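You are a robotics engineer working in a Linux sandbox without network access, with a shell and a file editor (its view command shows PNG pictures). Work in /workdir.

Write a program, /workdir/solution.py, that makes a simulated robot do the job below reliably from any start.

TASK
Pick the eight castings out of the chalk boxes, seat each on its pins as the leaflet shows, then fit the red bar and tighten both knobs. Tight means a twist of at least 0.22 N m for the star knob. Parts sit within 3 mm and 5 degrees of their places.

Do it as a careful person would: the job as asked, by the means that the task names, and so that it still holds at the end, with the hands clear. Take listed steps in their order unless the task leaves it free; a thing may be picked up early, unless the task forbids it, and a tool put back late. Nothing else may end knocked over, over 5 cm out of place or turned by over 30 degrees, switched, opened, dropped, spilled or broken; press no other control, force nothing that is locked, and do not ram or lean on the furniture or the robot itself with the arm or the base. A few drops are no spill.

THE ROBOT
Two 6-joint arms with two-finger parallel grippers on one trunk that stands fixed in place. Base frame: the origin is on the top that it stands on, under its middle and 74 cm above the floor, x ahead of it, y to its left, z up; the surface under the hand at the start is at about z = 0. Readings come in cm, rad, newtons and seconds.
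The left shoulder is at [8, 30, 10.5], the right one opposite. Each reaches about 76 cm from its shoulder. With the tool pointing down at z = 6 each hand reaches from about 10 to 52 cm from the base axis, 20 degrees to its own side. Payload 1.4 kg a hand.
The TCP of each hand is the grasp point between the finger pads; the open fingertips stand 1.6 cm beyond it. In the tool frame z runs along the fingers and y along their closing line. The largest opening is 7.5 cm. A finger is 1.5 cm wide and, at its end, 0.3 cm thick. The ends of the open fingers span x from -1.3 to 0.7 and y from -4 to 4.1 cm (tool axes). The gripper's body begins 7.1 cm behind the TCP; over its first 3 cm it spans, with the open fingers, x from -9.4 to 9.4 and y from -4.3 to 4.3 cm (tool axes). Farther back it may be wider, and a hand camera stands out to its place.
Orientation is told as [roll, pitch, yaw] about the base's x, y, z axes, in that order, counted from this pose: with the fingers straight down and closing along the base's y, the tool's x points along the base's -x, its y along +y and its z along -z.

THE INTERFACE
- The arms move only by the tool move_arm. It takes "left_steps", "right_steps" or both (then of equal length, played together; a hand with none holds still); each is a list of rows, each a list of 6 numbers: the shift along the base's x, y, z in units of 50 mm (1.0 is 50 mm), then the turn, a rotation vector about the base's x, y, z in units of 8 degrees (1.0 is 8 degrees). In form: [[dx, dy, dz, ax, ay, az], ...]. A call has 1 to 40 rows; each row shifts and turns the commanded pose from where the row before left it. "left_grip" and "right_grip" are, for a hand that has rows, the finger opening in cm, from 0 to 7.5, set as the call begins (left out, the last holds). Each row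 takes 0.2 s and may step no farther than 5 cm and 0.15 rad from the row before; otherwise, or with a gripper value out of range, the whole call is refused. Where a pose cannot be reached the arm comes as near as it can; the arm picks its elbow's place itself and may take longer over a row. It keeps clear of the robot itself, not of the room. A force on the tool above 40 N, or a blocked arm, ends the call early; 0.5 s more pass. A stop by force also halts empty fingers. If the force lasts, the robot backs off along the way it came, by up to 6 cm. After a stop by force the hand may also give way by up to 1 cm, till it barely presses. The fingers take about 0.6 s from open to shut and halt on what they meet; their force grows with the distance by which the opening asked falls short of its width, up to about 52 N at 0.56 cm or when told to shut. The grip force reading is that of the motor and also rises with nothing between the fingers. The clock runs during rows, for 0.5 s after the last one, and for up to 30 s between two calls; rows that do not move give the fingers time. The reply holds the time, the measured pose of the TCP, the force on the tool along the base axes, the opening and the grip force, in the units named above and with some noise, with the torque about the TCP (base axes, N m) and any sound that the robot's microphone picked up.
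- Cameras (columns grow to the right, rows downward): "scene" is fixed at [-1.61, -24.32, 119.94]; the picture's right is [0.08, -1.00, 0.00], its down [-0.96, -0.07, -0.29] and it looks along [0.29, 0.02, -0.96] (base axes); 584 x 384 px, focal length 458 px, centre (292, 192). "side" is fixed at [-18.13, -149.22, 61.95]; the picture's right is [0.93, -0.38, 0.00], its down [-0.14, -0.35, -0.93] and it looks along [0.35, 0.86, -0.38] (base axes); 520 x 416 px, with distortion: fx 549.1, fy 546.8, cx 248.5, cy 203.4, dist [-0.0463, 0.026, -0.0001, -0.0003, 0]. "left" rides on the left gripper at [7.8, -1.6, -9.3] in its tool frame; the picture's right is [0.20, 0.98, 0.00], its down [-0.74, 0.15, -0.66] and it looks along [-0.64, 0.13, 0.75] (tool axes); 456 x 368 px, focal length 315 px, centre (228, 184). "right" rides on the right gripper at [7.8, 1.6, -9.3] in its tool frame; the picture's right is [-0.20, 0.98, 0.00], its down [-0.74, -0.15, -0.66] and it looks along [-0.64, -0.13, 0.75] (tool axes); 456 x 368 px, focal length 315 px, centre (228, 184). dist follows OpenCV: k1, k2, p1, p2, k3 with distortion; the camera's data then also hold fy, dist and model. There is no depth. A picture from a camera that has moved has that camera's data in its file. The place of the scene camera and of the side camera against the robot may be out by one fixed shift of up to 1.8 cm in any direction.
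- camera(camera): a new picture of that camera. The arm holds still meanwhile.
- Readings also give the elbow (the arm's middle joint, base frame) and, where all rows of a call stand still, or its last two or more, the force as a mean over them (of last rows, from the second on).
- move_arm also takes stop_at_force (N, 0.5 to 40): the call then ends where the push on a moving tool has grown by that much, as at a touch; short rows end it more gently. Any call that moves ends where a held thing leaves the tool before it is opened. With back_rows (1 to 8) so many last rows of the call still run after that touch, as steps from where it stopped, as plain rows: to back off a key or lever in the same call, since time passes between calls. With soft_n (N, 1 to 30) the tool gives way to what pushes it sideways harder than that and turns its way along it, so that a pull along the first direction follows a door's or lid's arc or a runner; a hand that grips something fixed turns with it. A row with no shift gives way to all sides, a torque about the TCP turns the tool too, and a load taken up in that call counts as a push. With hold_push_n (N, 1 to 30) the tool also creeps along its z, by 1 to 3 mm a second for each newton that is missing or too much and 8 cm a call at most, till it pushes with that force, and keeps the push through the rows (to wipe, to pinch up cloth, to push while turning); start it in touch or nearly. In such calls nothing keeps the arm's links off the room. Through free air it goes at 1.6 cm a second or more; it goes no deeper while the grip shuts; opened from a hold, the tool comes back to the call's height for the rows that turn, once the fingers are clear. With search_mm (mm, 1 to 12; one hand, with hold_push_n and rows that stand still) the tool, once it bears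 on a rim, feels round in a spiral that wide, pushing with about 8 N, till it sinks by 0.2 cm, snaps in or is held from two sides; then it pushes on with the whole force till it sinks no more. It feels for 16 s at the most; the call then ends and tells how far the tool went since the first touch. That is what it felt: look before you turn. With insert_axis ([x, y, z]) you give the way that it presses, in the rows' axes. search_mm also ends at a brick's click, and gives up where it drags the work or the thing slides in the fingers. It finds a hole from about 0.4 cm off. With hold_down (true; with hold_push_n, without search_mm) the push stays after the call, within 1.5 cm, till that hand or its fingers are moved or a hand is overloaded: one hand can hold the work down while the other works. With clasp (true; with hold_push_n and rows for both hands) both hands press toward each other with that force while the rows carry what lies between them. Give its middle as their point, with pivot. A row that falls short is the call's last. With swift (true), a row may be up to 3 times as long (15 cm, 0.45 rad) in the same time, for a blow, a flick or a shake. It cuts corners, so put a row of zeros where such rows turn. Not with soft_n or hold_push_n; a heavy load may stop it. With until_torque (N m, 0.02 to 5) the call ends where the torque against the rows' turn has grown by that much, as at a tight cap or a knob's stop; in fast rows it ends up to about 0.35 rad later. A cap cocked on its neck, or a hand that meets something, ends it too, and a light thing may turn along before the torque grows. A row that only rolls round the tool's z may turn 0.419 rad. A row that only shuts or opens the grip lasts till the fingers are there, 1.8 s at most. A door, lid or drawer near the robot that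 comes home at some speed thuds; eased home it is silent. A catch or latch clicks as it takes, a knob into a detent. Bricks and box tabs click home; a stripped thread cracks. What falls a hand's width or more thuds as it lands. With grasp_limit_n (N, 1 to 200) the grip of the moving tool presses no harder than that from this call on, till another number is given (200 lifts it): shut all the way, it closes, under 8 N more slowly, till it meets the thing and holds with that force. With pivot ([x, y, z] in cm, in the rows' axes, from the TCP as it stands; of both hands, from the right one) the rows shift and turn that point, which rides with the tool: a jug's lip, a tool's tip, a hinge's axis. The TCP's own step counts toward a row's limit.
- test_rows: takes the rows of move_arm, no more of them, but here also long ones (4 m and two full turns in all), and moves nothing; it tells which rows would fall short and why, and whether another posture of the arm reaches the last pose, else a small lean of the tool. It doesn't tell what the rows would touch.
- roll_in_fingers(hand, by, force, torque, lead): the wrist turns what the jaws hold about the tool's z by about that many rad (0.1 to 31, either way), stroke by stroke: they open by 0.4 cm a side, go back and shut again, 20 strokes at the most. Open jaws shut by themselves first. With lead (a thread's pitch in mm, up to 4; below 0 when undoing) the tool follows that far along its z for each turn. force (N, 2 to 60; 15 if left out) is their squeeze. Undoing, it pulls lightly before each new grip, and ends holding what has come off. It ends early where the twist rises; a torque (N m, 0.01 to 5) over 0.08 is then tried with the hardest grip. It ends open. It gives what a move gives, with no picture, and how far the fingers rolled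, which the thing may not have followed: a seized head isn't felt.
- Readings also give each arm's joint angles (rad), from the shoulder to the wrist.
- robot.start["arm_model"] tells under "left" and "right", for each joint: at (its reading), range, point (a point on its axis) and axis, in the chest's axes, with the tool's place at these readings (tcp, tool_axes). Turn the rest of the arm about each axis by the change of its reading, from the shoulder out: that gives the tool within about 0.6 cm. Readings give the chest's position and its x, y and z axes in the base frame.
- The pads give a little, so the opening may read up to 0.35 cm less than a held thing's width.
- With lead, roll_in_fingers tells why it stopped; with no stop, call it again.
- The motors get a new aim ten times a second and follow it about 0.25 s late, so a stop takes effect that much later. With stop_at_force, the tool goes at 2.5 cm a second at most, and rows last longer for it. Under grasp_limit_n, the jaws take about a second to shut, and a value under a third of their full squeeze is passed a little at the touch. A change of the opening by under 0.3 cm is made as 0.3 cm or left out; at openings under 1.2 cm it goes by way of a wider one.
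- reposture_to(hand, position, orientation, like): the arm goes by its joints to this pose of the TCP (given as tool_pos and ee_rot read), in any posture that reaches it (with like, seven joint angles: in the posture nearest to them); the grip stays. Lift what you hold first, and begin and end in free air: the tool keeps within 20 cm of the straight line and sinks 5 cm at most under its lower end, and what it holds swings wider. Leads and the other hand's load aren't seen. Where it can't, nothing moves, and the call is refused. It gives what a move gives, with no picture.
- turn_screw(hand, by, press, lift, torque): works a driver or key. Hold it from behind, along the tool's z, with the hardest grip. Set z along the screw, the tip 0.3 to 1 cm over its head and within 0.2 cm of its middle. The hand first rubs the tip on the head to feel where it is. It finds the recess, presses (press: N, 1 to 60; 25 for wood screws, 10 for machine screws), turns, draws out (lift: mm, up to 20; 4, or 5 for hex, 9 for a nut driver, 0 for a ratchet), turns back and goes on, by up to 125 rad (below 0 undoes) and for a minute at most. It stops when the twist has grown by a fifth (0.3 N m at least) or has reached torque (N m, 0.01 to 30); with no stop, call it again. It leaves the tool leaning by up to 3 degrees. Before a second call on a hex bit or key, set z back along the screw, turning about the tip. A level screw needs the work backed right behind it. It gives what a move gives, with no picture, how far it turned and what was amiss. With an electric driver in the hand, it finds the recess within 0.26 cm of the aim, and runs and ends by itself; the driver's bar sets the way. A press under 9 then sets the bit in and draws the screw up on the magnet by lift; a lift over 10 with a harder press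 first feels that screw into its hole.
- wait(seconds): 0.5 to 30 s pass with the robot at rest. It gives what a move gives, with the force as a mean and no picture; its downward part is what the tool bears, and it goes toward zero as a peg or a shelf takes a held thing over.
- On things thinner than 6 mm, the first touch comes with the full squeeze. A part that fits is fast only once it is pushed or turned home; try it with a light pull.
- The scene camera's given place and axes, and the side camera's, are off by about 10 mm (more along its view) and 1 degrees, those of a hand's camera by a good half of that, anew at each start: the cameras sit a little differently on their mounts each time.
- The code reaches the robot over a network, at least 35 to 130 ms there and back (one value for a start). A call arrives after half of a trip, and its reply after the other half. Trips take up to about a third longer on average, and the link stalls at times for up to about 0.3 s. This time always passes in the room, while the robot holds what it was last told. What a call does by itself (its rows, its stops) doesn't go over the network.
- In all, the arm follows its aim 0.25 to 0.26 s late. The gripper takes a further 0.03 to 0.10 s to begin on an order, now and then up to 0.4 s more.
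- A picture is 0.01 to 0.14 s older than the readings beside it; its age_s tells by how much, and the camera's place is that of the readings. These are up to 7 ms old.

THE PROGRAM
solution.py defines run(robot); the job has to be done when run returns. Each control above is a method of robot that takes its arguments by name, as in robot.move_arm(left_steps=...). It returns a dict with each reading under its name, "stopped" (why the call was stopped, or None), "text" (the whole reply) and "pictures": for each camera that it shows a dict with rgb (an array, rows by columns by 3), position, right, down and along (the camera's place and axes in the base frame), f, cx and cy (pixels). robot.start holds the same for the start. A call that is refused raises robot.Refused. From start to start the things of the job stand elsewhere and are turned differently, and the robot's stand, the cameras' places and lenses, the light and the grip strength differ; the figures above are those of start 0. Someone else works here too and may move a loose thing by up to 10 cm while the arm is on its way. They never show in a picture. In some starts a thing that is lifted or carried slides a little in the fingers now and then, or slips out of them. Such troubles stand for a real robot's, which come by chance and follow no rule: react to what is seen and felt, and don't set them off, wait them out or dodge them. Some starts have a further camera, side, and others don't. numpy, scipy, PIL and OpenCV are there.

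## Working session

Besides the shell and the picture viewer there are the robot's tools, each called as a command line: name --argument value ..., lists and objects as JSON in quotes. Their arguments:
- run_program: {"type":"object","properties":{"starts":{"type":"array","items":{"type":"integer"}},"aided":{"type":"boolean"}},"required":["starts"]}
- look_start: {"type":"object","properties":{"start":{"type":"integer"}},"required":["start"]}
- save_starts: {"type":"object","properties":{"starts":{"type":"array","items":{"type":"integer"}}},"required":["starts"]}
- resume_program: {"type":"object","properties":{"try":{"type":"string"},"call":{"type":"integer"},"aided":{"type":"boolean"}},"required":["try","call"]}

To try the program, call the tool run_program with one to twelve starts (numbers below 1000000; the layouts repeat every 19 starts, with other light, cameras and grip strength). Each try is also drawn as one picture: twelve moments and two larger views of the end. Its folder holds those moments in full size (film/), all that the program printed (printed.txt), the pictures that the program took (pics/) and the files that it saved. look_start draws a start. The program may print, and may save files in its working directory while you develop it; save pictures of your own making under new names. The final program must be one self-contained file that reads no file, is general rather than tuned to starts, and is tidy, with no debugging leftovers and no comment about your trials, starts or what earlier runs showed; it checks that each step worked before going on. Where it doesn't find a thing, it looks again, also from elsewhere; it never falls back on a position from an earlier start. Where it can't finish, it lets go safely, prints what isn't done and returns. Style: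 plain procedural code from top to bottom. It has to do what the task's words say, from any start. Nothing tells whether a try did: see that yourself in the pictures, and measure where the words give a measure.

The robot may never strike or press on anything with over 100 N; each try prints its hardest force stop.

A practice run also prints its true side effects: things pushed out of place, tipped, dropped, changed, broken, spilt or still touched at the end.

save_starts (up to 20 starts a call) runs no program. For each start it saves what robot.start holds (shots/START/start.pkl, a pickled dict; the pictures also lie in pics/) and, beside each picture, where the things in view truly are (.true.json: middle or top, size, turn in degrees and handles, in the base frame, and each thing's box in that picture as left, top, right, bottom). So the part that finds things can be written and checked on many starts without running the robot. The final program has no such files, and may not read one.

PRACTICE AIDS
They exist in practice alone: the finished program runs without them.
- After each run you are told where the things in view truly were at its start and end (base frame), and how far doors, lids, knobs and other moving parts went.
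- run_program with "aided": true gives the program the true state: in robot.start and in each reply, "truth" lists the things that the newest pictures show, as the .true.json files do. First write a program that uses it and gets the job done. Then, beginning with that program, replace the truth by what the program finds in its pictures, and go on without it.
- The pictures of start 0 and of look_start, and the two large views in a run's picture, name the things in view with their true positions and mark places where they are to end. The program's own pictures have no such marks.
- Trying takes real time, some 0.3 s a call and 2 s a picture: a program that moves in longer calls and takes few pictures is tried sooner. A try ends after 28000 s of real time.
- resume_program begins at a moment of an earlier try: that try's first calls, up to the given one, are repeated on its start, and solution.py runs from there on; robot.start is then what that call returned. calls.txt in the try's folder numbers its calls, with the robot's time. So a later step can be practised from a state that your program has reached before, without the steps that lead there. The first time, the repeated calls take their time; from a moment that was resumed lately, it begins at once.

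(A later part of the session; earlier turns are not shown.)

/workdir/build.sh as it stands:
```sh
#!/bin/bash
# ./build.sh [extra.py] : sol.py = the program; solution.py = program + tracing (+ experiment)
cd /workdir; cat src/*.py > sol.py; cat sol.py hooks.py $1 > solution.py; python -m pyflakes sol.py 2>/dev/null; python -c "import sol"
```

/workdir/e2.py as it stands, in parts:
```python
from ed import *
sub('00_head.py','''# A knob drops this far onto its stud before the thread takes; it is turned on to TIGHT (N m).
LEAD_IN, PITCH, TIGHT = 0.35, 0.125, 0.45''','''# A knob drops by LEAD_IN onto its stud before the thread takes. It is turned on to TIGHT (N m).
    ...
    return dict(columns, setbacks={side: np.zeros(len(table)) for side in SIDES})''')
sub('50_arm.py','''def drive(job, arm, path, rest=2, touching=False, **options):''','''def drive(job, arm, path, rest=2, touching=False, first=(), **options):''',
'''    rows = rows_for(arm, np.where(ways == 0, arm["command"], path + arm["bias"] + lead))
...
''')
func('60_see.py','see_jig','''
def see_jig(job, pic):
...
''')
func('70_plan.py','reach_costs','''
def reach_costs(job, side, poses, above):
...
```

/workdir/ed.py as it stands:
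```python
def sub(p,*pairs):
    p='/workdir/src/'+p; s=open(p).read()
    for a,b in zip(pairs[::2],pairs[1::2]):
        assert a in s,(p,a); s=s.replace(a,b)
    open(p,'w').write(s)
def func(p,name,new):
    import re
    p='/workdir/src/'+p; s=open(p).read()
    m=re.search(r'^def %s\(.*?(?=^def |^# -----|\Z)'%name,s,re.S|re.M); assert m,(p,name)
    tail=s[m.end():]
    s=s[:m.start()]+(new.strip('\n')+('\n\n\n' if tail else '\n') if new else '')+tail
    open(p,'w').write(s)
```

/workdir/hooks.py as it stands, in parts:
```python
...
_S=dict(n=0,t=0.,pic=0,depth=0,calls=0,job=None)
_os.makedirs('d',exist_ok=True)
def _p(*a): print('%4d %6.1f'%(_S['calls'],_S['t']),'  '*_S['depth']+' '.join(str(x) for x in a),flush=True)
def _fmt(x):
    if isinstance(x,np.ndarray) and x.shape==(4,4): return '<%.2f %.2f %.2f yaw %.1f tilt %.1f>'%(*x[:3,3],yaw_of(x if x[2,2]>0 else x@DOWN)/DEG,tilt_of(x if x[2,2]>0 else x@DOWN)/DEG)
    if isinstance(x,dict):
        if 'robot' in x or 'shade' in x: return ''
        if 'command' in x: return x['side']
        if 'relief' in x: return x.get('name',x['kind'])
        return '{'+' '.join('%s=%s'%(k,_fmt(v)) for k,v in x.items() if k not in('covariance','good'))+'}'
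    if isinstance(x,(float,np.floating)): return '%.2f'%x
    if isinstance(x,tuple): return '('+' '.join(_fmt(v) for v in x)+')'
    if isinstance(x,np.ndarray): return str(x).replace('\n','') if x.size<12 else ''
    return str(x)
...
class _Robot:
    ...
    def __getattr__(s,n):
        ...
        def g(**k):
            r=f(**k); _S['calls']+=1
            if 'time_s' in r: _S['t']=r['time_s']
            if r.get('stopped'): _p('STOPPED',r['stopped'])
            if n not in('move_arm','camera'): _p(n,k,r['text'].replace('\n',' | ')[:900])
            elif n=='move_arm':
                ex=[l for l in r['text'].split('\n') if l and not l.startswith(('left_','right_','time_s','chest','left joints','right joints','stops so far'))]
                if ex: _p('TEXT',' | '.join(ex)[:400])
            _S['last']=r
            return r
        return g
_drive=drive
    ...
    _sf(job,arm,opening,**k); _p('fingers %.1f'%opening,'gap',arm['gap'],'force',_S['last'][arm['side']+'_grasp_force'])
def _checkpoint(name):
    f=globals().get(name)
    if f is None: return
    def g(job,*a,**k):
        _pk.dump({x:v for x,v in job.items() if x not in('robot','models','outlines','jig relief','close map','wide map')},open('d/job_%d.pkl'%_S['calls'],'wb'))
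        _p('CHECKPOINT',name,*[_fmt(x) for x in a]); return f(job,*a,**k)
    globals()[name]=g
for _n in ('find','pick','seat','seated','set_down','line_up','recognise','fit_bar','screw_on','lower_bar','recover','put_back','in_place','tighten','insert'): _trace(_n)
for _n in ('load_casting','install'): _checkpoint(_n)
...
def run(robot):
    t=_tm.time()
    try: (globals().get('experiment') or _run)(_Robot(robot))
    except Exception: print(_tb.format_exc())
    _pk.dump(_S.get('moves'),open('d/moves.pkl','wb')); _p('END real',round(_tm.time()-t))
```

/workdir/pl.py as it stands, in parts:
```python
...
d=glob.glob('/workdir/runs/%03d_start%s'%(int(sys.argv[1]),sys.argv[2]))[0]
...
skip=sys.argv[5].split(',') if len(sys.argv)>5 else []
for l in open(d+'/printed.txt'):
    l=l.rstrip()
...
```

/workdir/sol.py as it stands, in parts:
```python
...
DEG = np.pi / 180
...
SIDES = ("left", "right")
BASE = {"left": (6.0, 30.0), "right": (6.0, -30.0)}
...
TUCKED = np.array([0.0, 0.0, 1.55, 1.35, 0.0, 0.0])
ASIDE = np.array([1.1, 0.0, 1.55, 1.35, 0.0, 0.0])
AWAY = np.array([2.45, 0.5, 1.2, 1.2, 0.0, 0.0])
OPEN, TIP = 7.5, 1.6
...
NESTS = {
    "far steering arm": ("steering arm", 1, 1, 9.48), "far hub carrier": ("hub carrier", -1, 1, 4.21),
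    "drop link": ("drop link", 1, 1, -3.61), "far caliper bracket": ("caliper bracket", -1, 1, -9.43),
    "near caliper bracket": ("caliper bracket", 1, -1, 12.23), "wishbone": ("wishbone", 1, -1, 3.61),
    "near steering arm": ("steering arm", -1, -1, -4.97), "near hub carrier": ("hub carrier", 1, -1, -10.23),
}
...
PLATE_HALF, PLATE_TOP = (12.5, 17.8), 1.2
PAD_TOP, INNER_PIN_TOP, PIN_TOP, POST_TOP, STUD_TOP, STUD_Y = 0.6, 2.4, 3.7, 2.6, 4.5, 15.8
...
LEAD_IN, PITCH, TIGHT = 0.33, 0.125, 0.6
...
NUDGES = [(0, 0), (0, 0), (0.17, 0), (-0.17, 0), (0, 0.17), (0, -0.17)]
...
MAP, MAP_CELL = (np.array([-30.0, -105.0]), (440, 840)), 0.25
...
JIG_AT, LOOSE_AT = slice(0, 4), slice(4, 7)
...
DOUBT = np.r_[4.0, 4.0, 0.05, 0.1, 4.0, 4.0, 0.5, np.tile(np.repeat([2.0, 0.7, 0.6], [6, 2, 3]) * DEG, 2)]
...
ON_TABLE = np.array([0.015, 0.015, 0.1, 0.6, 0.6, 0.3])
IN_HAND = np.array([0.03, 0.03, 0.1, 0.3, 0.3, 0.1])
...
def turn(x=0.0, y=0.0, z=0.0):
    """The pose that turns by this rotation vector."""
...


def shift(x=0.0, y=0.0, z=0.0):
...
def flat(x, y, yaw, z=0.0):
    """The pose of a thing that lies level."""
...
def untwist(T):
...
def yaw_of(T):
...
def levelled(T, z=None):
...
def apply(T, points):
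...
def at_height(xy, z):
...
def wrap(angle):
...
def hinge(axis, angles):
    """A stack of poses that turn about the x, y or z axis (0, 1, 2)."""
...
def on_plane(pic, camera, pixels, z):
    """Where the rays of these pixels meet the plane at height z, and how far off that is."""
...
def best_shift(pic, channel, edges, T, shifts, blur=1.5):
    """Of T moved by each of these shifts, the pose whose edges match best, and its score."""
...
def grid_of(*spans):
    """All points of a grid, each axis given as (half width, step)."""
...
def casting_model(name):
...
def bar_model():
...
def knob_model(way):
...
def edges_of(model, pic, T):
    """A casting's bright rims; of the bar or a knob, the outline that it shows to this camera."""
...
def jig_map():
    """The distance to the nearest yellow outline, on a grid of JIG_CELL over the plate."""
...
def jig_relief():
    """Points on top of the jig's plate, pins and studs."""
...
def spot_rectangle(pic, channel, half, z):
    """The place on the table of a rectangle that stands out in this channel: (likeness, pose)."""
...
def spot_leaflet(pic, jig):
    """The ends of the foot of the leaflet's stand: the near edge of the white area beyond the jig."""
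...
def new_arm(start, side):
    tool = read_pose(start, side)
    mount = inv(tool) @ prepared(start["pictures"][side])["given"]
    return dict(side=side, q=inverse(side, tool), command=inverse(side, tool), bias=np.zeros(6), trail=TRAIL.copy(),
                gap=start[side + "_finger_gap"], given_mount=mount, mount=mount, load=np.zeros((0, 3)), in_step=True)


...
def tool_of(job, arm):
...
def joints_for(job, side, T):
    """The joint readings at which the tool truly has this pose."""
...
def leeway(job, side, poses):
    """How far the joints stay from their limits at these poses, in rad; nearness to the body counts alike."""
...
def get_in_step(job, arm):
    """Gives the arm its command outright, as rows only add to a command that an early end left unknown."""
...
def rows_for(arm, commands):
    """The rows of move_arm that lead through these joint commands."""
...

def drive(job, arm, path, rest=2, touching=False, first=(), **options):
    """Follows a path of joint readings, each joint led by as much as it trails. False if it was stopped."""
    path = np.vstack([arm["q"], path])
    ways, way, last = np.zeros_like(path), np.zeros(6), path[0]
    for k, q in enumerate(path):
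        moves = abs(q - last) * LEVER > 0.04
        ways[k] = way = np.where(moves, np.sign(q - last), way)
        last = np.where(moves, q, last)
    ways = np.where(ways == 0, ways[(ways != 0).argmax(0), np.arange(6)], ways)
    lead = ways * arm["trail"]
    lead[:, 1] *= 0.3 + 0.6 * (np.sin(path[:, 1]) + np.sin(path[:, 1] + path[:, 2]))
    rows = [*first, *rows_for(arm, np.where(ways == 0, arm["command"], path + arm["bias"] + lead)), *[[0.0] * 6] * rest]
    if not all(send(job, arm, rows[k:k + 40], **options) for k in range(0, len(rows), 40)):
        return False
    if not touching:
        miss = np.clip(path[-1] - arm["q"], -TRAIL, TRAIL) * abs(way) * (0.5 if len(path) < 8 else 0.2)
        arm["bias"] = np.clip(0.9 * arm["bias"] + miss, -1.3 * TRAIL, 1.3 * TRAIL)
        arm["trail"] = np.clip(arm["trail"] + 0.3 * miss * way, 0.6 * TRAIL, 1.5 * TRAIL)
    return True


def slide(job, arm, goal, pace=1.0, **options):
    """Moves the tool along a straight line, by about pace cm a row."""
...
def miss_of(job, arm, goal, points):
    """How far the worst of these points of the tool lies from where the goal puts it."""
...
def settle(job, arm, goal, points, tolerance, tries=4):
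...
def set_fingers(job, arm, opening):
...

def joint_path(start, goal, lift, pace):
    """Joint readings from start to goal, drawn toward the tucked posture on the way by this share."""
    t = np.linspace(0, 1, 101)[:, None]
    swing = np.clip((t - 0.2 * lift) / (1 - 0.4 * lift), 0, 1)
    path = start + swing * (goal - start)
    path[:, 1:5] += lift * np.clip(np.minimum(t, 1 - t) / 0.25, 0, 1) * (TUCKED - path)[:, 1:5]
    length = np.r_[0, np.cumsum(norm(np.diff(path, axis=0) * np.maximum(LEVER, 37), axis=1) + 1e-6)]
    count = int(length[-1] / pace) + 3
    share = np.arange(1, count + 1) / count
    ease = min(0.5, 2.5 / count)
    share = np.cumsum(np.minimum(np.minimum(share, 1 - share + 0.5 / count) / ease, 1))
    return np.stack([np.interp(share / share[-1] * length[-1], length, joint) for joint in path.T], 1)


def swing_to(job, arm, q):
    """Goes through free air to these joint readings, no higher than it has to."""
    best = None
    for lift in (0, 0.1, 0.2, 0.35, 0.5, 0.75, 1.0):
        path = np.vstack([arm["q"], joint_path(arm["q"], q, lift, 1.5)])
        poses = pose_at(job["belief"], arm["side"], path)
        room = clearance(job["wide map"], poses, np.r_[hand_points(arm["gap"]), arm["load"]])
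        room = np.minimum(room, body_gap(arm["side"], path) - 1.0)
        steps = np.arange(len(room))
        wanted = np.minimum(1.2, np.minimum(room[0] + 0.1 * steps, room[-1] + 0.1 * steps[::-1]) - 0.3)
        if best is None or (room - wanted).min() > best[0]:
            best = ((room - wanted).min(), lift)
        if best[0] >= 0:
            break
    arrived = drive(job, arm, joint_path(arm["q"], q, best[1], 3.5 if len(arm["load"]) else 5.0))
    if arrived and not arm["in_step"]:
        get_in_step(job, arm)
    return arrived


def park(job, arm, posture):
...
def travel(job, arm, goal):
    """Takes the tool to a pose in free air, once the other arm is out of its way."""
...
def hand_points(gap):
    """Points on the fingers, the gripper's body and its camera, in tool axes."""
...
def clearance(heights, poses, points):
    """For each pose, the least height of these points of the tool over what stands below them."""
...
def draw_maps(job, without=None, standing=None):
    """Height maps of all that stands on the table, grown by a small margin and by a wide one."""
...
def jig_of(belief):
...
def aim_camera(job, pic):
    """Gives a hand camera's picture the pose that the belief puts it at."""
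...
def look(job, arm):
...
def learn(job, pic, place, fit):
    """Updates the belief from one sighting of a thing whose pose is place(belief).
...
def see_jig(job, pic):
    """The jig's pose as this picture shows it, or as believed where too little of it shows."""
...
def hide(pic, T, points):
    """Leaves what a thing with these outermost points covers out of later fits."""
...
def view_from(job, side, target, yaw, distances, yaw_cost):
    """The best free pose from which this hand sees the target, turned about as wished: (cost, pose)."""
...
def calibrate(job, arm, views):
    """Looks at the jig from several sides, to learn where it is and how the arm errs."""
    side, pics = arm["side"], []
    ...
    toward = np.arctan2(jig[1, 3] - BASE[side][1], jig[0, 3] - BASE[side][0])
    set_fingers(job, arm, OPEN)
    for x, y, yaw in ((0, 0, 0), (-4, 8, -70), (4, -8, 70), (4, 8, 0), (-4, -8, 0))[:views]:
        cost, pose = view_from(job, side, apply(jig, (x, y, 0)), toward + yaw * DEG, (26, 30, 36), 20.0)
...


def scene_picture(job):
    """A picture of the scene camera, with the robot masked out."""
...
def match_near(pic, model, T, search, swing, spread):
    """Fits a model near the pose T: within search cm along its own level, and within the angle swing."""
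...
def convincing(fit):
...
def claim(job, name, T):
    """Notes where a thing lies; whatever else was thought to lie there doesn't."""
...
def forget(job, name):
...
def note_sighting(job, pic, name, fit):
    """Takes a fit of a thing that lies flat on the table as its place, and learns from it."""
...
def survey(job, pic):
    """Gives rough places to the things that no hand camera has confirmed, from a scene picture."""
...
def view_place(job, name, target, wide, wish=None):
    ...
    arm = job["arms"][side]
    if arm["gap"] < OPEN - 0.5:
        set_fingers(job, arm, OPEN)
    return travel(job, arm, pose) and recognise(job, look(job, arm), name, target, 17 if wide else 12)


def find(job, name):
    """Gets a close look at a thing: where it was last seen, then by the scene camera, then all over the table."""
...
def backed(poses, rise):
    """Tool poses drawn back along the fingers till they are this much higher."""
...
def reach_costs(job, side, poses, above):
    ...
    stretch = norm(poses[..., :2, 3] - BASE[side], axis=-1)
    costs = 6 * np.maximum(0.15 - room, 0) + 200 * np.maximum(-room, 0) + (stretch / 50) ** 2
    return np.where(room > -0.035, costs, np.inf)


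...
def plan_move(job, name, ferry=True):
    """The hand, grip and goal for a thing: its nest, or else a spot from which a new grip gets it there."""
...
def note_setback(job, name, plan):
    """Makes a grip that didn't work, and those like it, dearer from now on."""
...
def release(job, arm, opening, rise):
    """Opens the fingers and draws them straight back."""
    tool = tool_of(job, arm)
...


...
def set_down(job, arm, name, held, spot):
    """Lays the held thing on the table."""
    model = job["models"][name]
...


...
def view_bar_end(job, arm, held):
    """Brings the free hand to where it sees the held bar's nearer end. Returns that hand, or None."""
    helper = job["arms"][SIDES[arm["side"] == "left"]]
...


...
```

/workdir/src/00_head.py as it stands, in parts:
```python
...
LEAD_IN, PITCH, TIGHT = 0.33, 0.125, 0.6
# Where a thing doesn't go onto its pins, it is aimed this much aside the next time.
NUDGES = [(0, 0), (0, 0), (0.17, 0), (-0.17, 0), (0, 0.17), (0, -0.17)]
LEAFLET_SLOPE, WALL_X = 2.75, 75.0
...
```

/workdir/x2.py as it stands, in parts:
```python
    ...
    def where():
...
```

```bash
cd /workdir && cat > e3.py <<'E'
from ed import *
sub('70_plan.py','costs = 6 * np.maximum(0.15 - room, 0) + 200 * np.maximum(-room, 0) + (stretch / 50) ** 2','costs = np.interp(room, [-0.035, 0, 0.04, 0.15], [10, 2.5, 0.7, 0]) + (stretch / 50) ** 2')
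sub('50_arm.py','mount=mount, load=np.zeros((0, 3)), in_step=True)','mount=mount, in_step=True, thing=None, held=None)',
'''        room = clearance(job["wide map"], poses, np.r_[hand_points(arm["gap"]), arm["load"]])
''','''        room = clearance(job["wide map"], poses, points)
''','''    best = None
    for lift in''','''    best, points = None, hand_points(arm["gap"])
    if arm["thing"]:
        points = np.r_[points, apply(arm["held"], arm["thing"]["relief"][::23] * [1, 1, 0])]
    for lift in''','3.5 if len(arm["load"]) else 5.0','3.5 if arm["thing"] else 5.0')
E
python e3.py
cat > src/80_handle.py <<'E'

# ---------------------------------------------------------------- taking, carrying and setting down

def pick(job, arm, name, grip):
    """Takes a thing that has just been seen, and lifts it. The arm notes its pose in the tool's frame."""
    model = job["models"][name]
    on_thing, width = model["grips"][grip], model["widths"][grip]
    tips = np.array([(0, way * width / 2, TIP) for way in (-1, 1)])
    over = model["relief"][:, 2].max() + 0.5 - apply(on_thing, tips)[:, 2].min()
    draw_maps(job)
    if not travel(job, arm, backed(job["places"][name] @ on_thing, over + 2.0)):
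        return False
    for rise, opening in ((over, OPEN), (0.0, min(OPEN, width + 2.0))):
        open_hand(job, arm)
        pic = look(job, arm)
        fit = match_near(pic, model, job["places"][name], 1.5 if rise else 0.6, 6 * DEG, ON_TABLE)
        if not convincing(fit):
            slide(job, arm, backed(pic["tool"], 2.0), 2.0)
            return False
        note_sighting(job, pic, name, fit)
        if not rise:
            set_fingers(job, arm, opening)
        goal = backed(job["places"][name] @ on_thing, rise)
        slide(job, arm, goal, 0.8)
        settle(job, arm, goal, tips, 0.25 if rise else 0.18, 2)
        if miss_of(job, arm, goal, tips) > 0.7:
            slide(job, arm, backed(tool_of(job, arm), over + 1.0 - rise), 0.8)
            return False
    tool = tool_of(job, arm)
    set_fingers(job, arm, 0.0)
    if not width - 0.8 < arm["gap"] < width + 0.8:
        release(job, arm, width + 2.0, over + 1.0)
        return False
    held = inv(tool) @ job["places"][name]
    arm["thing"], arm["held"] = model, shift(y=inv(on_thing)[1, 3] - held[1, 3]) @ held
    forget(job, name)
    draw_maps(job)
    slide(job, arm, backed(tool, 4.0), 1.0)
    return True


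def holding(arm):
    return arm["thing"] is not None and arm["gap"] > 0.6


def thing_of(job, arm):
    return tool_of(job, arm) @ arm["held"]


def release(job, arm, opening, rise):
    """Opens the fingers and draws them straight back."""
    tool = tool_of(job, arm)
    arm["thing"] = None
    set_fingers(job, arm, min(OPEN, opening))
    slide(job, arm, backed(tool, rise), 0.8)


def check_hold(job, arm, pic):
    """Notes how the thing sits in the fingers, as this picture shows it. False if it isn't there."""
    if not holding(arm):
        return False
    model, held = arm["thing"], arm["held"]
    fit = match_near(pic, model, pic["tool"] @ held, 0.5, 8 * DEG, IN_HAND)
    if fit["match"] < 0.8:
        slid = [pic["tool"] @ shift(z=z) @ turn(y=tilt * DEG) @ held for z, tilt in grid_of((0.6, 0.6), (30, 6))]
        shifts = at_height(grid_of((1.5, 0.15), (1.5, 0.15)), 0.0)
        tried = [best_shift(pic, model["channel"], edges_of(model, pic, pose)[::2], pose, shifts) for pose in slid]
        pose = max(tried, key=lambda entry: entry[1])[0]
        other = match_near(pic, model, pose, 0.25, 4 * DEG, IN_HAND)
        fit = other if other["match"] > fit["match"] + 0.1 else fit
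    if fit["match"] < 0.6:
        return False
    seen = inv(pic["tool"]) @ fit["pose"]
    arm["held"] = seen @ shift((inv(seen) @ held)[0, 3]) if model["kind"] == "bar" else seen
    return True


def set_down(job, arm, name, spot):
    """Lays the held thing on the table."""
    travel(job, arm, backed(spot @ inv(arm["held"]), 3.5))
    check_hold(job, arm, look(job, arm))
    for rise in (1.4, 0.0):
        if holding(arm):
            slide(job, arm, backed(shift(z=0.1) @ spot @ inv(arm["held"]), rise), 0.5, touching=not rise)
    if holding(arm):
        claim(job, name, levelled(thing_of(job, arm), 0.0))
    release(job, arm, arm["gap"] + 2.0, 4.0)


# ---------------------------------------------------------------- fitting things to the jig

def see_nest(job, arm, pic):
    """The jig's pose in the picture of a hand that holds a thing. By a stud, the fitted bar shows it best."""
    jig = see_jig(job, pic)
    if arm["thing"]["kind"] == "knob":
        bar, pic = job["models"]["red bar"], dict(pic, hidden=pic["hidden"].copy())
        hide(pic, pic["tool"] @ arm["held"], grid_of((2.2, 4.4), (2.2, 4.4), (1.5, 3.0)) + [0, 0, 1.5])
        fit = match_near(pic, bar, jig @ bar["nest"], 0.4, 0, np.array([0.01, 0.01, 0.01, 0.3, 0.3, 0.15]))
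        if fit["match"] > 0.7 and fit["good"].sum() > 30:
            jig = learn(job, aim_camera(job, pic), lambda belief: jig_of(belief) @ bar["nest"], fit) @ inv(bar["nest"])
    return jig


def line_up(job, arm, target, tries):
    """Brings the held thing to this pose on the jig, by sight. Returns where that is for the arm, or None."""
    marks, tolerance = arm["thing"]["marks"], 0.17 if arm["thing"]["kind"] == "casting" else 0.13
    for attempt in range(tries + 1):
        pic = look(job, arm)
        if not check_hold(job, arm, pic):
            return None
        goal = see_nest(job, arm, pic) @ target
        misses = apply(thing_of(job, arm), marks) - apply(goal, marks)
        if attempt == tries or (norm(misses[:, :2], axis=1).max() < tolerance and abs(misses[:, 2]).max() < 0.3):
            return goal if norm(misses[:, :2], axis=1).max() < 0.6 else None
        slide(job, arm, goal @ inv(arm["held"]), 0.6)
        settle(job, arm, goal @ inv(arm["held"]), apply(arm["held"], marks), tolerance, 2)


def view_bar_end(job, arm):
    """Brings the free hand to where it sees the held bar's nearer end. Returns that hand, or None."""
    helper = job["arms"][SIDES[arm["side"] == "left"]]
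    way = np.sign(BASE[helper["side"]][1])
    draw_maps(job, standing=arm)
    target = apply(jig_of(job["belief"]), (0, way * (STUD_Y - 2), STUD_TOP))
    cost, pose = view_from(job, helper["side"], target, -way * 45 * DEG, (22, 26, 30, 36, 42), 2.0)
    open_hand(job, helper)
    arrived = np.isfinite(cost) and swing_to(job, helper, joints_for(job, helper["side"], pose))
    return helper if arrived else None


def check_bar_end(job, arm, helper):
    """Notes how the bar sits lengthwise in the fingers, which only the other hand's camera can see."""
    pic = look(job, arm)
    check_hold(job, arm, pic)
    expected = inv(see_jig(job, pic)) @ thing_of(job, arm)
    pic = look(job, helper)
    jig = see_jig(job, pic)
    rows, columns = np.indices(pic["hidden"].shape)
    along = on_plane(pic, inv(jig) @ pic["pose"], np.dstack([columns, rows]), expected[2, 3])[0][..., 1]
    pic["hidden"] = np.maximum(pic["hidden"], along * np.sign(BASE[helper["side"]][1]) < 7).astype(np.float32)
    fit = match_near(pic, arm["thing"], jig @ expected, 1.5, 0, np.array([0.02, 0.01, 0.02, 0.6, 0.3, 0.15]))
    if fit["match"] > 0.6:
        arm["held"] = arm["held"] @ shift((inv(jig @ expected) @ fit["pose"])[0, 3])


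def lower(job, arm, above, depth):
    """Lowers the held thing from this pose in stages. False if it comes to rest on the way."""
    for share in (0.4, 0.7, 1.0):
        goal = shift(z=-share * depth) @ above @ inv(arm["held"])
        slide(job, arm, goal, 0.35, touching=True)
        if not holding(arm) or tool_of(job, arm)[2, 3] > goal[2, 3] + 0.5:
            return False
    return True


def seat(job, arm, turned):
    """Gets the held thing onto its pins or studs; a knob till its thread has taken. The hand keeps its hold."""
    model, helper = arm["thing"], None
    nest, hover = model["nest"] @ turn(z=turned), model["entry"] + 0.5
    if not travel(job, arm, jig_of(job["belief"]) @ shift(z=hover + 1.0) @ nest @ inv(arm["held"])):
        return False
    if model["kind"] == "bar" and line_up(job, arm, shift(z=hover + 0.3) @ nest, 1) is not None:
        helper = view_bar_end(job, arm)
    for nudge in NUDGES:
        if helper and holding(arm):
            check_bar_end(job, arm, helper)
        above = line_up(job, arm, shift(*nudge, hover) @ nest, 4) if holding(arm) else None
        if above is None:
            return False
        if start_thread(job, arm, above) if model["kind"] == "knob" else lower(job, arm, above, hover):
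            return True
        slide(job, arm, above @ inv(arm["held"]), 0.6)
    return False


def in_place(job, arm, name):
    """Whether a thing lies in its nest, as the hand's camera sees it."""
    model = job["models"][name]
    open_hand(job, arm)
    pic = look(job, arm)
    nest = see_jig(job, pic) @ model["nest"]
    fit = match_near(pic, model, nest, 0.25, np.pi / 6 * (model["kind"] == "knob"), ON_TABLE)
    return convincing(fit) and norm(apply(fit["pose"], model["marks"]) - apply(nest, model["marks"]), axis=1).max() < 0.4
E
cat > src/85_knob.py <<'E'


# ---------------------------------------------------------------- turning the knobs

def about_stud(T, angles, sink=0.0):
    """A knob's pose turned clockwise by each of these angles, sinking by this share of the thread's lead."""
    poses = T @ hinge(2, -angles)
    poses[:, 2, 3] -= sink * PITCH * angles / (2 * np.pi)
    return poses


def turning_room(job, arm, knob, way):
    """How far the hand can turn about a knob at this pose: clockwise for way 1, else the other way."""
    angles = np.arange(0, 200, 5) * DEG
    free = leeway(job, arm["side"], about_stud(knob, way * angles) @ inv(arm["held"])) > 0.04
    return angles[np.argmin(np.r_[free[1:], False])]


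def stroke(job, arm, knob, angle, pace, **options):
    """Turns the hand clockwise about a knob at this pose, by pace a row. Returns the knob's pose after it."""
    poses = about_stud(knob, np.linspace(0, angle, int(abs(angle) / pace) + 2)[1:], float(arm["gap"] < 4.2))
    drive(job, arm, joints_for(job, arm["side"], poses @ inv(arm["held"])), touching=True, **options)
    return poses[-1] @ turn(z=wrap(yaw_of(thing_of(job, arm)) - yaw_of(poses[-1])))


def start_thread(job, arm, above):
    """Presses the held knob lightly on its stud and turns it. True if a light pull then doesn't lift it."""
    knob = shift(z=-0.5 - LEAD_IN - 0.25) @ above
    slide(job, arm, knob @ inv(arm["held"]), 0.3, touching=True)
    angle = turning_room(job, arm, knob, 1)
    stroke(job, arm, knob, angle, 5 * DEG)
    tool = tool_of(job, arm)
    slide(job, arm, shift(z=0.9) @ tool, 0.4, touching=True)
    if holding(arm) and tool_of(job, arm)[2, 3] < tool[2, 3] + 0.4:
        slide(job, arm, tool, 0.4, touching=True)
        return True
    slide(job, arm, shift(z=1.3) @ tool, 0.4)
    stroke(job, arm, levelled(thing_of(job, arm)), -angle, 7.5 * DEG)
    return False


def draw_tight(job, arm, knob):
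    """Turns on in small steps. True once the knob resists with the twist asked for."""
    for angle in np.arange(1, 12) * 1.5 * DEG:
        if arm["twist"] > TIGHT:
            return True
        drive(job, arm, joints_for(job, arm["side"], about_stud(knob, np.array([angle])) @ inv(arm["held"])), touching=True)
    return False


def tighten(job, arm):
    """Turns the started knob down stroke by stroke, slowly toward the end of its thread, till it is tight."""
    model, upright = arm["thing"], (arm["thing"]["leans"] == 0) & ~arm["thing"]["rough"]
    knob, start = levelled(thing_of(job, arm)), thing_of(job, arm)[2, 3]
    arm["held"] = inv(model["grips"][upright][0])
    knob = flat(*knob[:2, 3], yaw_of(thing_of(job, arm)), start)
    length = model["entry"] - LEAD_IN
    while start - knob[2, 3] < length + 3 * PITCH:
        set_fingers(job, arm, 5.8)
        back = turning_room(job, arm, knob, -1) // (np.pi / 3) * np.pi / 3
        knob = stroke(job, arm, knob, -back, 7.5 * DEG) if back else knob
        if not arm["in_step"]:
            get_in_step(job, arm)
        settle(job, arm, knob @ inv(arm["held"]), np.zeros((1, 3)), 0.3, 1)
        set_fingers(job, arm, 0.0)
        angle = turning_room(job, arm, knob, 1)
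        if not 3.0 < arm["gap"] < 4.1 or angle < 30 * DEG:
            return False
        pace = 7.5 * DEG if start - knob[2, 3] < length - 2 * PITCH else 3 * DEG
        knob = stroke(job, arm, knob, angle, pace, first=[[0, 0, 0, 0, 0, -0.02]], until_torque=0.3)
        if (arm["twist"] > 0.25 or not arm["in_step"]) and draw_tight(job, arm, knob):
            return True
    return False
E
cat > src/90_run.py <<'E'


# ---------------------------------------------------------------- the job

def new_job(robot):
    models = {name: casting_model(name) for name in NESTS}
    models.update({"red bar": bar_model(), "left knob": knob_model(1), "right knob": knob_model(-1)})
    return {"robot": robot, "arms": {side: new_arm(robot.start, side) for side in SIDES}, "models": models,
            "outlines": jig_map(), "jig relief": jig_relief(), "belief": np.zeros(len(DOUBT)),
            "doubt": np.diag(DOUBT ** 2), "scene fix": np.eye(4), "jig seen": False, "leaflet": None,
            "places": {}, "sure": set(), "done": set(), "dead ends": [], "bare": np.zeros(MAP[1], bool)}


def get_bearings(job):
    """Parks the arms, finds the jig and the leaflet, calibrates both arms, and surveys the table."""
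    draw_maps(job)
    for arm in job["arms"].values():
        drive(job, arm, joint_path(arm["q"], TUCKED + [arm["q"][0], 0, 0, 0, 0, 0], 0.0, 5.0), rest=0)
        park(job, arm, AWAY)
    pic = scene_picture(job)
    score, rough = spot_rectangle(pic, "blue", PLATE_HALF, PLATE_TOP)
    if score < 0.2:
        return False
    job["belief"][JIG_AT] = *rough[:2, 3], yaw_of(rough), PLATE_TOP
    job["jig seen"], job["leaflet"] = True, spot_leaflet(pic, rough)
    draw_maps(job)
    for side in sorted(SIDES, key=lambda side: -norm(rough[:2, 3] - BASE[side])):
        if not calibrate(job, job["arms"][side], 5 if norm(rough[:2, 3] - BASE[side]) < 48 else 3):
            return False
    job["scene fix"] = shift(*(jig_of(job["belief"]) - rough)[:2, 3])
    pic["pose"] = job["scene fix"] @ pic["given"]
    job["leaflet"] = spot_leaflet(pic, jig_of(job["belief"]))
    survey(job, pic)
    return True


def install(job, name):
    """Gets one thing into its place on the jig, starting over from a new look after each mishap."""
    model = job["models"][name]
    for _ in range(12):
        plan = plan_move(job, name) if find(job, name) else None
        if plan is None:
            return False
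        arm, origin = job["arms"][plan["side"]], job["places"][name]
        if not pick(job, arm, name, plan["grip"]):
            note_setback(job, name, plan)
        elif plan["spot"] is not None:
            set_down(job, arm, name, plan["spot"])
        elif seat(job, arm, plan["turn"]):
            tight = model["kind"] != "knob" or tighten(job, arm)
            release(job, arm, arm["gap"] + (1.1 if model["kind"] == "casting" else 2.2), 4.2)
            if in_place(job, arm, name) and tight:
                claim(job, name, jig_of(job["belief"]) @ model["nest"])
                job["done"].add(name)
                return True
            return False
        elif holding(arm):
            note_setback(job, name, plan)
            set_down(job, arm, name, origin)
        else:
            release(job, arm, 0.0, 3.0)
    return False


def run(robot):
    job = new_job(robot)
    if get_bearings(job):
        for name in job["models"]:
            if not install(job, name):
                break
    draw_maps(job)
    for arm in job["arms"].values():
        park(job, arm, ASIDE)
    left = [name for name in job["models"] if name not in job["done"]]
    print("Not done: " + ", ".join(left) if left else "Done: castings seated, bar fitted, both knobs tight.")
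E
rm src/85_bar.py
cat > e4.py <<'E'
from ed import *
sub('50_arm.py','''def joint_path(''','''def open_hand(job, arm):
    if arm["gap"] < OPEN - 0.5:
        set_fingers(job, arm, OPEN)


def joint_path(''')
sub('65_things.py','''    if arm["gap"] < OPEN - 0.5:
        set_fingers(job, arm, OPEN)
''','''    open_hand(job, arm)
''')
sub('60_see.py','''    set_fingers(job, arm, OPEN)
    for x, y, yaw in''','''    open_hand(job, arm)
    for x, y, yaw in''')
s=open('hooks.py').read()
s=s.replace("('find','pick','seat','seated','set_down','line_up','recognise','fit_bar','screw_on','lower_bar','recover','put_back','in_place','tighten','insert')","('find','pick','seat','set_down','line_up','recognise','lower','start_thread','draw_tight','check_bar_end','view_bar_end','in_place','tighten','note_setback','look_on_jig','rescue')")
s=s.replace("if 'command' in x: return x['side']","if 'command' in x: return x['side']")
s=s.replace("""            _S['last']=r
""","""            _S['last']=r
            if 'truth' in r and n=='camera': _S['truth']=r['truth']
""")
s=s.replace("""def _checkpoint(name):""","""_TN={'far steering arm':'left-hand steering arm','far hub carrier':'right-hand hub carrier','drop link':'drop link','far caliper bracket':'right-hand caliper bracket','near caliper bracket':'left-hand caliper bracket','wishbone':'wishbone','near steering arm':'right-hand steering arm','near hub carrier':'left-hand hub carrier','bar':'keeper bar','red bar':'keeper bar','knob':'star knob','left knob':'star knob','right knob':'star knob'}
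def _true(m): return ' '.join('%s y%d t%d'%(t['centre'],t['yaw'],t['tilt']) for t in _S.get('truth',[]) if t['name']==_TN[m.get('name',m['kind'])])
_ch=check_hold
def check_hold(job,arm,pic):
    h=arm['held']; r=_ch(job,arm,pic); d=untwist(arm['held']@inv(h)); _p('hold',r,np.degrees(d[:3]),d[3:],'TRUE',_true(arm['thing'])); return r
_ip=in_place
def in_place(job,arm,name):
    r=_ip(job,arm,name); _p('TRUE',_true(job['models'][name])); return r
def _checkpoint(name):""")
s=s.replace("""('robot','models','outlines','jig relief','close map','wide map')},open""","""('robot','models','outlines','jig relief','close map','wide map')},open""")
s=s.replace("_pk.dump(_S.get('moves'),open('d/moves.pkl','wb')); _p('END real',round(_tm.time()-t))","_pk.dump(_S.get('moves'),open('d/moves.pkl','wb')); _p('END real',round(_tm.time()-t),'cpu',round(_tm.process_time()))\n    _out.close()")
s=s.replace("def _p(*a): print('%4d %6.1f'%(_S['calls'],_S['t']),'  '*_S['depth']+' '.join(str(x) for x in a),flush=True)","_out=open('log.txt','w')\ndef _p(*a): print('%4d %6.1f'%(_S['calls'],_S['t']),'  '*_S['depth']+' '.join(str(x) for x in a),flush=True,file=_out)")
s=s.replace("except Exception: print(_tb.format_exc())","except Exception: print(_tb.format_exc()[-700:]); _p(_tb.format_exc())")
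s=s.replace("if n not in('move_arm','camera'): _p(n,k,r['text'].replace('\\n',' | ')[:900])","if n not in('move_arm','camera'): _p(n)")
open('hooks.py','w').write(s)
s=open('pl.py').read().replace("open(d+'/printed.txt')","open((glob.glob(d+'/log.txt')+[d+'/printed.txt'])[0])"); open('pl.py','w').write(s)
E
python e4.py; ./build.sh; python -m pyflakes sol.py; grep -n "seated\|arm\[\"load\"\]\|take_reply" sol.py
```

```text
1662:    print("Not done: " + ", ".join(left) if left else "Done: castings seated, bar fitted, both knobs tight.")
python3.13: No module named pyflakes
```

```bash
cd /workdir && cat > src/85_knob.py <<'E'


# ---------------------------------------------------------------- turning the knobs

def screw_poses(job, arm, foot, angles, pitch=0.0):
    """The tool's poses when it is turned clockwise by these angles about a knob whose foot is at this point."""
    poses = shift(*foot) @ hinge(2, yaw_of(thing_of(job, arm)) - angles)
    poses[:, 2, 3] -= pitch * angles / (2 * np.pi)
    return poses @ inv(arm["held"])


def turning_room(job, arm, foot, way):
    """How far the hand can turn about the knob: clockwise for way 1, else the other way."""
    angles = np.arange(0, 200, 5) * DEG
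    free = leeway(job, arm["side"], screw_poses(job, arm, foot, way * angles)) > 0.04
    return angles[np.argmin(np.r_[free[1:], False])]


def stroke(job, arm, foot, angle, pace, pitch=0.0, **options):
    """Turns the hand clockwise about the knob, by pace a row."""
    poses = screw_poses(job, arm, foot, np.linspace(0, angle, int(abs(angle) / pace) + 2)[1:], pitch)
    return drive(job, arm, joints_for(job, arm["side"], poses), touching=True, **options)


def start_thread(job, arm, above):
    """Presses the held knob lightly on its stud and turns it. True if a light pull then doesn't lift it."""
    pressed = shift(z=-HOVER - LEAD_IN - 0.25) @ above
    slide(job, arm, pressed @ inv(arm["held"]), 0.3, touching=True)
    angle = turning_room(job, arm, pressed[:3, 3], 1)
    stroke(job, arm, pressed[:3, 3], angle, 5 * DEG)
    tool = tool_of(job, arm)
    slide(job, arm, shift(z=0.9) @ tool, 0.4, touching=True)
    if holding(arm) and tool_of(job, arm)[2, 3] < tool[2, 3] + 0.4:
        slide(job, arm, tool, 0.4, touching=True)
        return True
    slide(job, arm, shift(z=1.3) @ tool, 0.4)
    stroke(job, arm, thing_of(job, arm)[:3, 3], -angle, 7.5 * DEG)
    return False


def draw_tight(job, arm, foot):
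    """Turns on in small steps. True once the knob resists with the twist asked for."""
    for pose in screw_poses(job, arm, foot, np.arange(1, 13) * 1.5 * DEG):
        if arm["twist"] > TIGHT:
            return True
        drive(job, arm, joints_for(job, arm["side"], pose[None]), touching=True)
    return False


def tighten(job, arm):
    """Turns the started knob down stroke by stroke, slowly toward the end of its thread, till it is tight."""
    model, foot = arm["thing"], thing_of(job, arm)[:3, 3]
    arm["held"] = inv(model["grips"][(model["leans"] == 0) & ~model["rough"]][0])
    turns_left = (model["entry"] - LEAD_IN) / PITCH
    while turns_left > -3:
        set_fingers(job, arm, 5.8)
        stroke(job, arm, foot, -(turning_room(job, arm, foot, -1) // (60 * DEG)) * 60 * DEG, 7.5 * DEG)
        if not arm["in_step"]:
            get_in_step(job, arm)
        settle(job, arm, screw_poses(job, arm, foot, np.zeros(1))[0], np.zeros((1, 3)), 0.3, 1)
        set_fingers(job, arm, 0.0)
        angle, before = turning_room(job, arm, foot, 1), arm["q"][5]
        if not 3.0 < arm["gap"] < 4.1 or angle < 30 * DEG:
            return False
        whole = stroke(job, arm, foot, angle, (7.5 if turns_left > 1.5 else 3.0) * DEG, PITCH, until_torque=0.3)
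        turns = (angle if whole else max(before - arm["q"][5], 0.3)) / (2 * np.pi)
        turns_left, foot = turns_left - turns, foot - [0, 0, PITCH * turns]
        if (arm["twist"] > 0.25 or not whole) and draw_tight(job, arm, foot):
            return True
    return False
E
cat > e5.py <<'E'
from ed import *
sub('50_arm.py','touching=False, first=(), **options','touching=False, **options',
'''    rows = [*first, *rows_for(arm, np.where(ways == 0, arm["command"], path + arm["bias"] + lead)), *[[0.0] * 6] * rest]
''','''    commands = np.where(ways == 0, arm["command"], path + arm["bias"] + lead)
    if "until_torque" in options:
        # The stop goes by the axis of the first row's turn, so that row only rolls.
        commands = np.vstack([arm["command"] + [0, 0, 0, 0, 0, 0.01 * ways[0, 5]], commands])
    rows = rows_for(arm, commands) + [[0.0] * 6] * rest
''')
sub('00_head.py','''# Where a thing doesn't go onto its pins, it is aimed this much aside the next time.
''','''# A thing is lined up HOVER over its pins. If it doesn't go on, it is aimed a little aside the next time.
HOVER = 0.5
''')
sub('80_handle.py','model["entry"] + 0.5\n','model["entry"] + HOVER\n')
E
python e5.py; ./build.sh; cat > lint.py <<'E'
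import ast,builtins,sys,symtable
src=open('/workdir/sol.py').read(); top=symtable.symtable(src,'sol','exec')
G={s.get_name() for s in top.get_symbols() if s.is_assigned() or s.is_imported() or s.is_namespace()}|set(dir(builtins)); used=set()
def walk(t):
    for s in t.get_symbols():
        if s.is_referenced() and (s.is_global() or t is top):
            used.add(s.get_name())
            if s.get_name() not in G: print('undefined',s.get_name(),'in',t.get_name())
        if t is not top and s.is_local() and not s.is_referenced() and not s.is_free() and s.get_name() not in('_','.0') and not any(s.get_name() in [x.get_name() for x in c.get_symbols()] for c in t.get_children()): print('unused local',s.get_name(),'in',t.get_name())
    for c in t.get_children(): walk(c)
walk(top); print('unused globals',[n for n in G-used-set(dir(builtins))])
print('long lines',[i+1 for i,l in enumerate(src.split('\n')) if len(l)>120], 'lines',src.count('\n'))
E
python lint.py
```

```text
unused local ring in casting_model
unused local width in knob_model
unused local tool in finger_mask
unused local gap in finger_mask
unused local way in finger_mask
unused local z in finger_mask
unused local view in spot_castings
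unused local visible in spot_castings
unused local loose in spot_castings
unused local spot in spot_castings
unused local cells in spot_castings
unused local step in spot_castings
unused local gap in hand_points
unused local target in view_poses
unused local leans in view_poses
unused local distances in view_poses
unused local shifts in match_near
unused local kind in loose_names
unused local left in survey
unused local job in check_hold
unused local shifts in check_hold
unused globals ['run', 'tilt_of', 'wrap']
long lines [924, 1157, 1285, 1519] lines 1664
```

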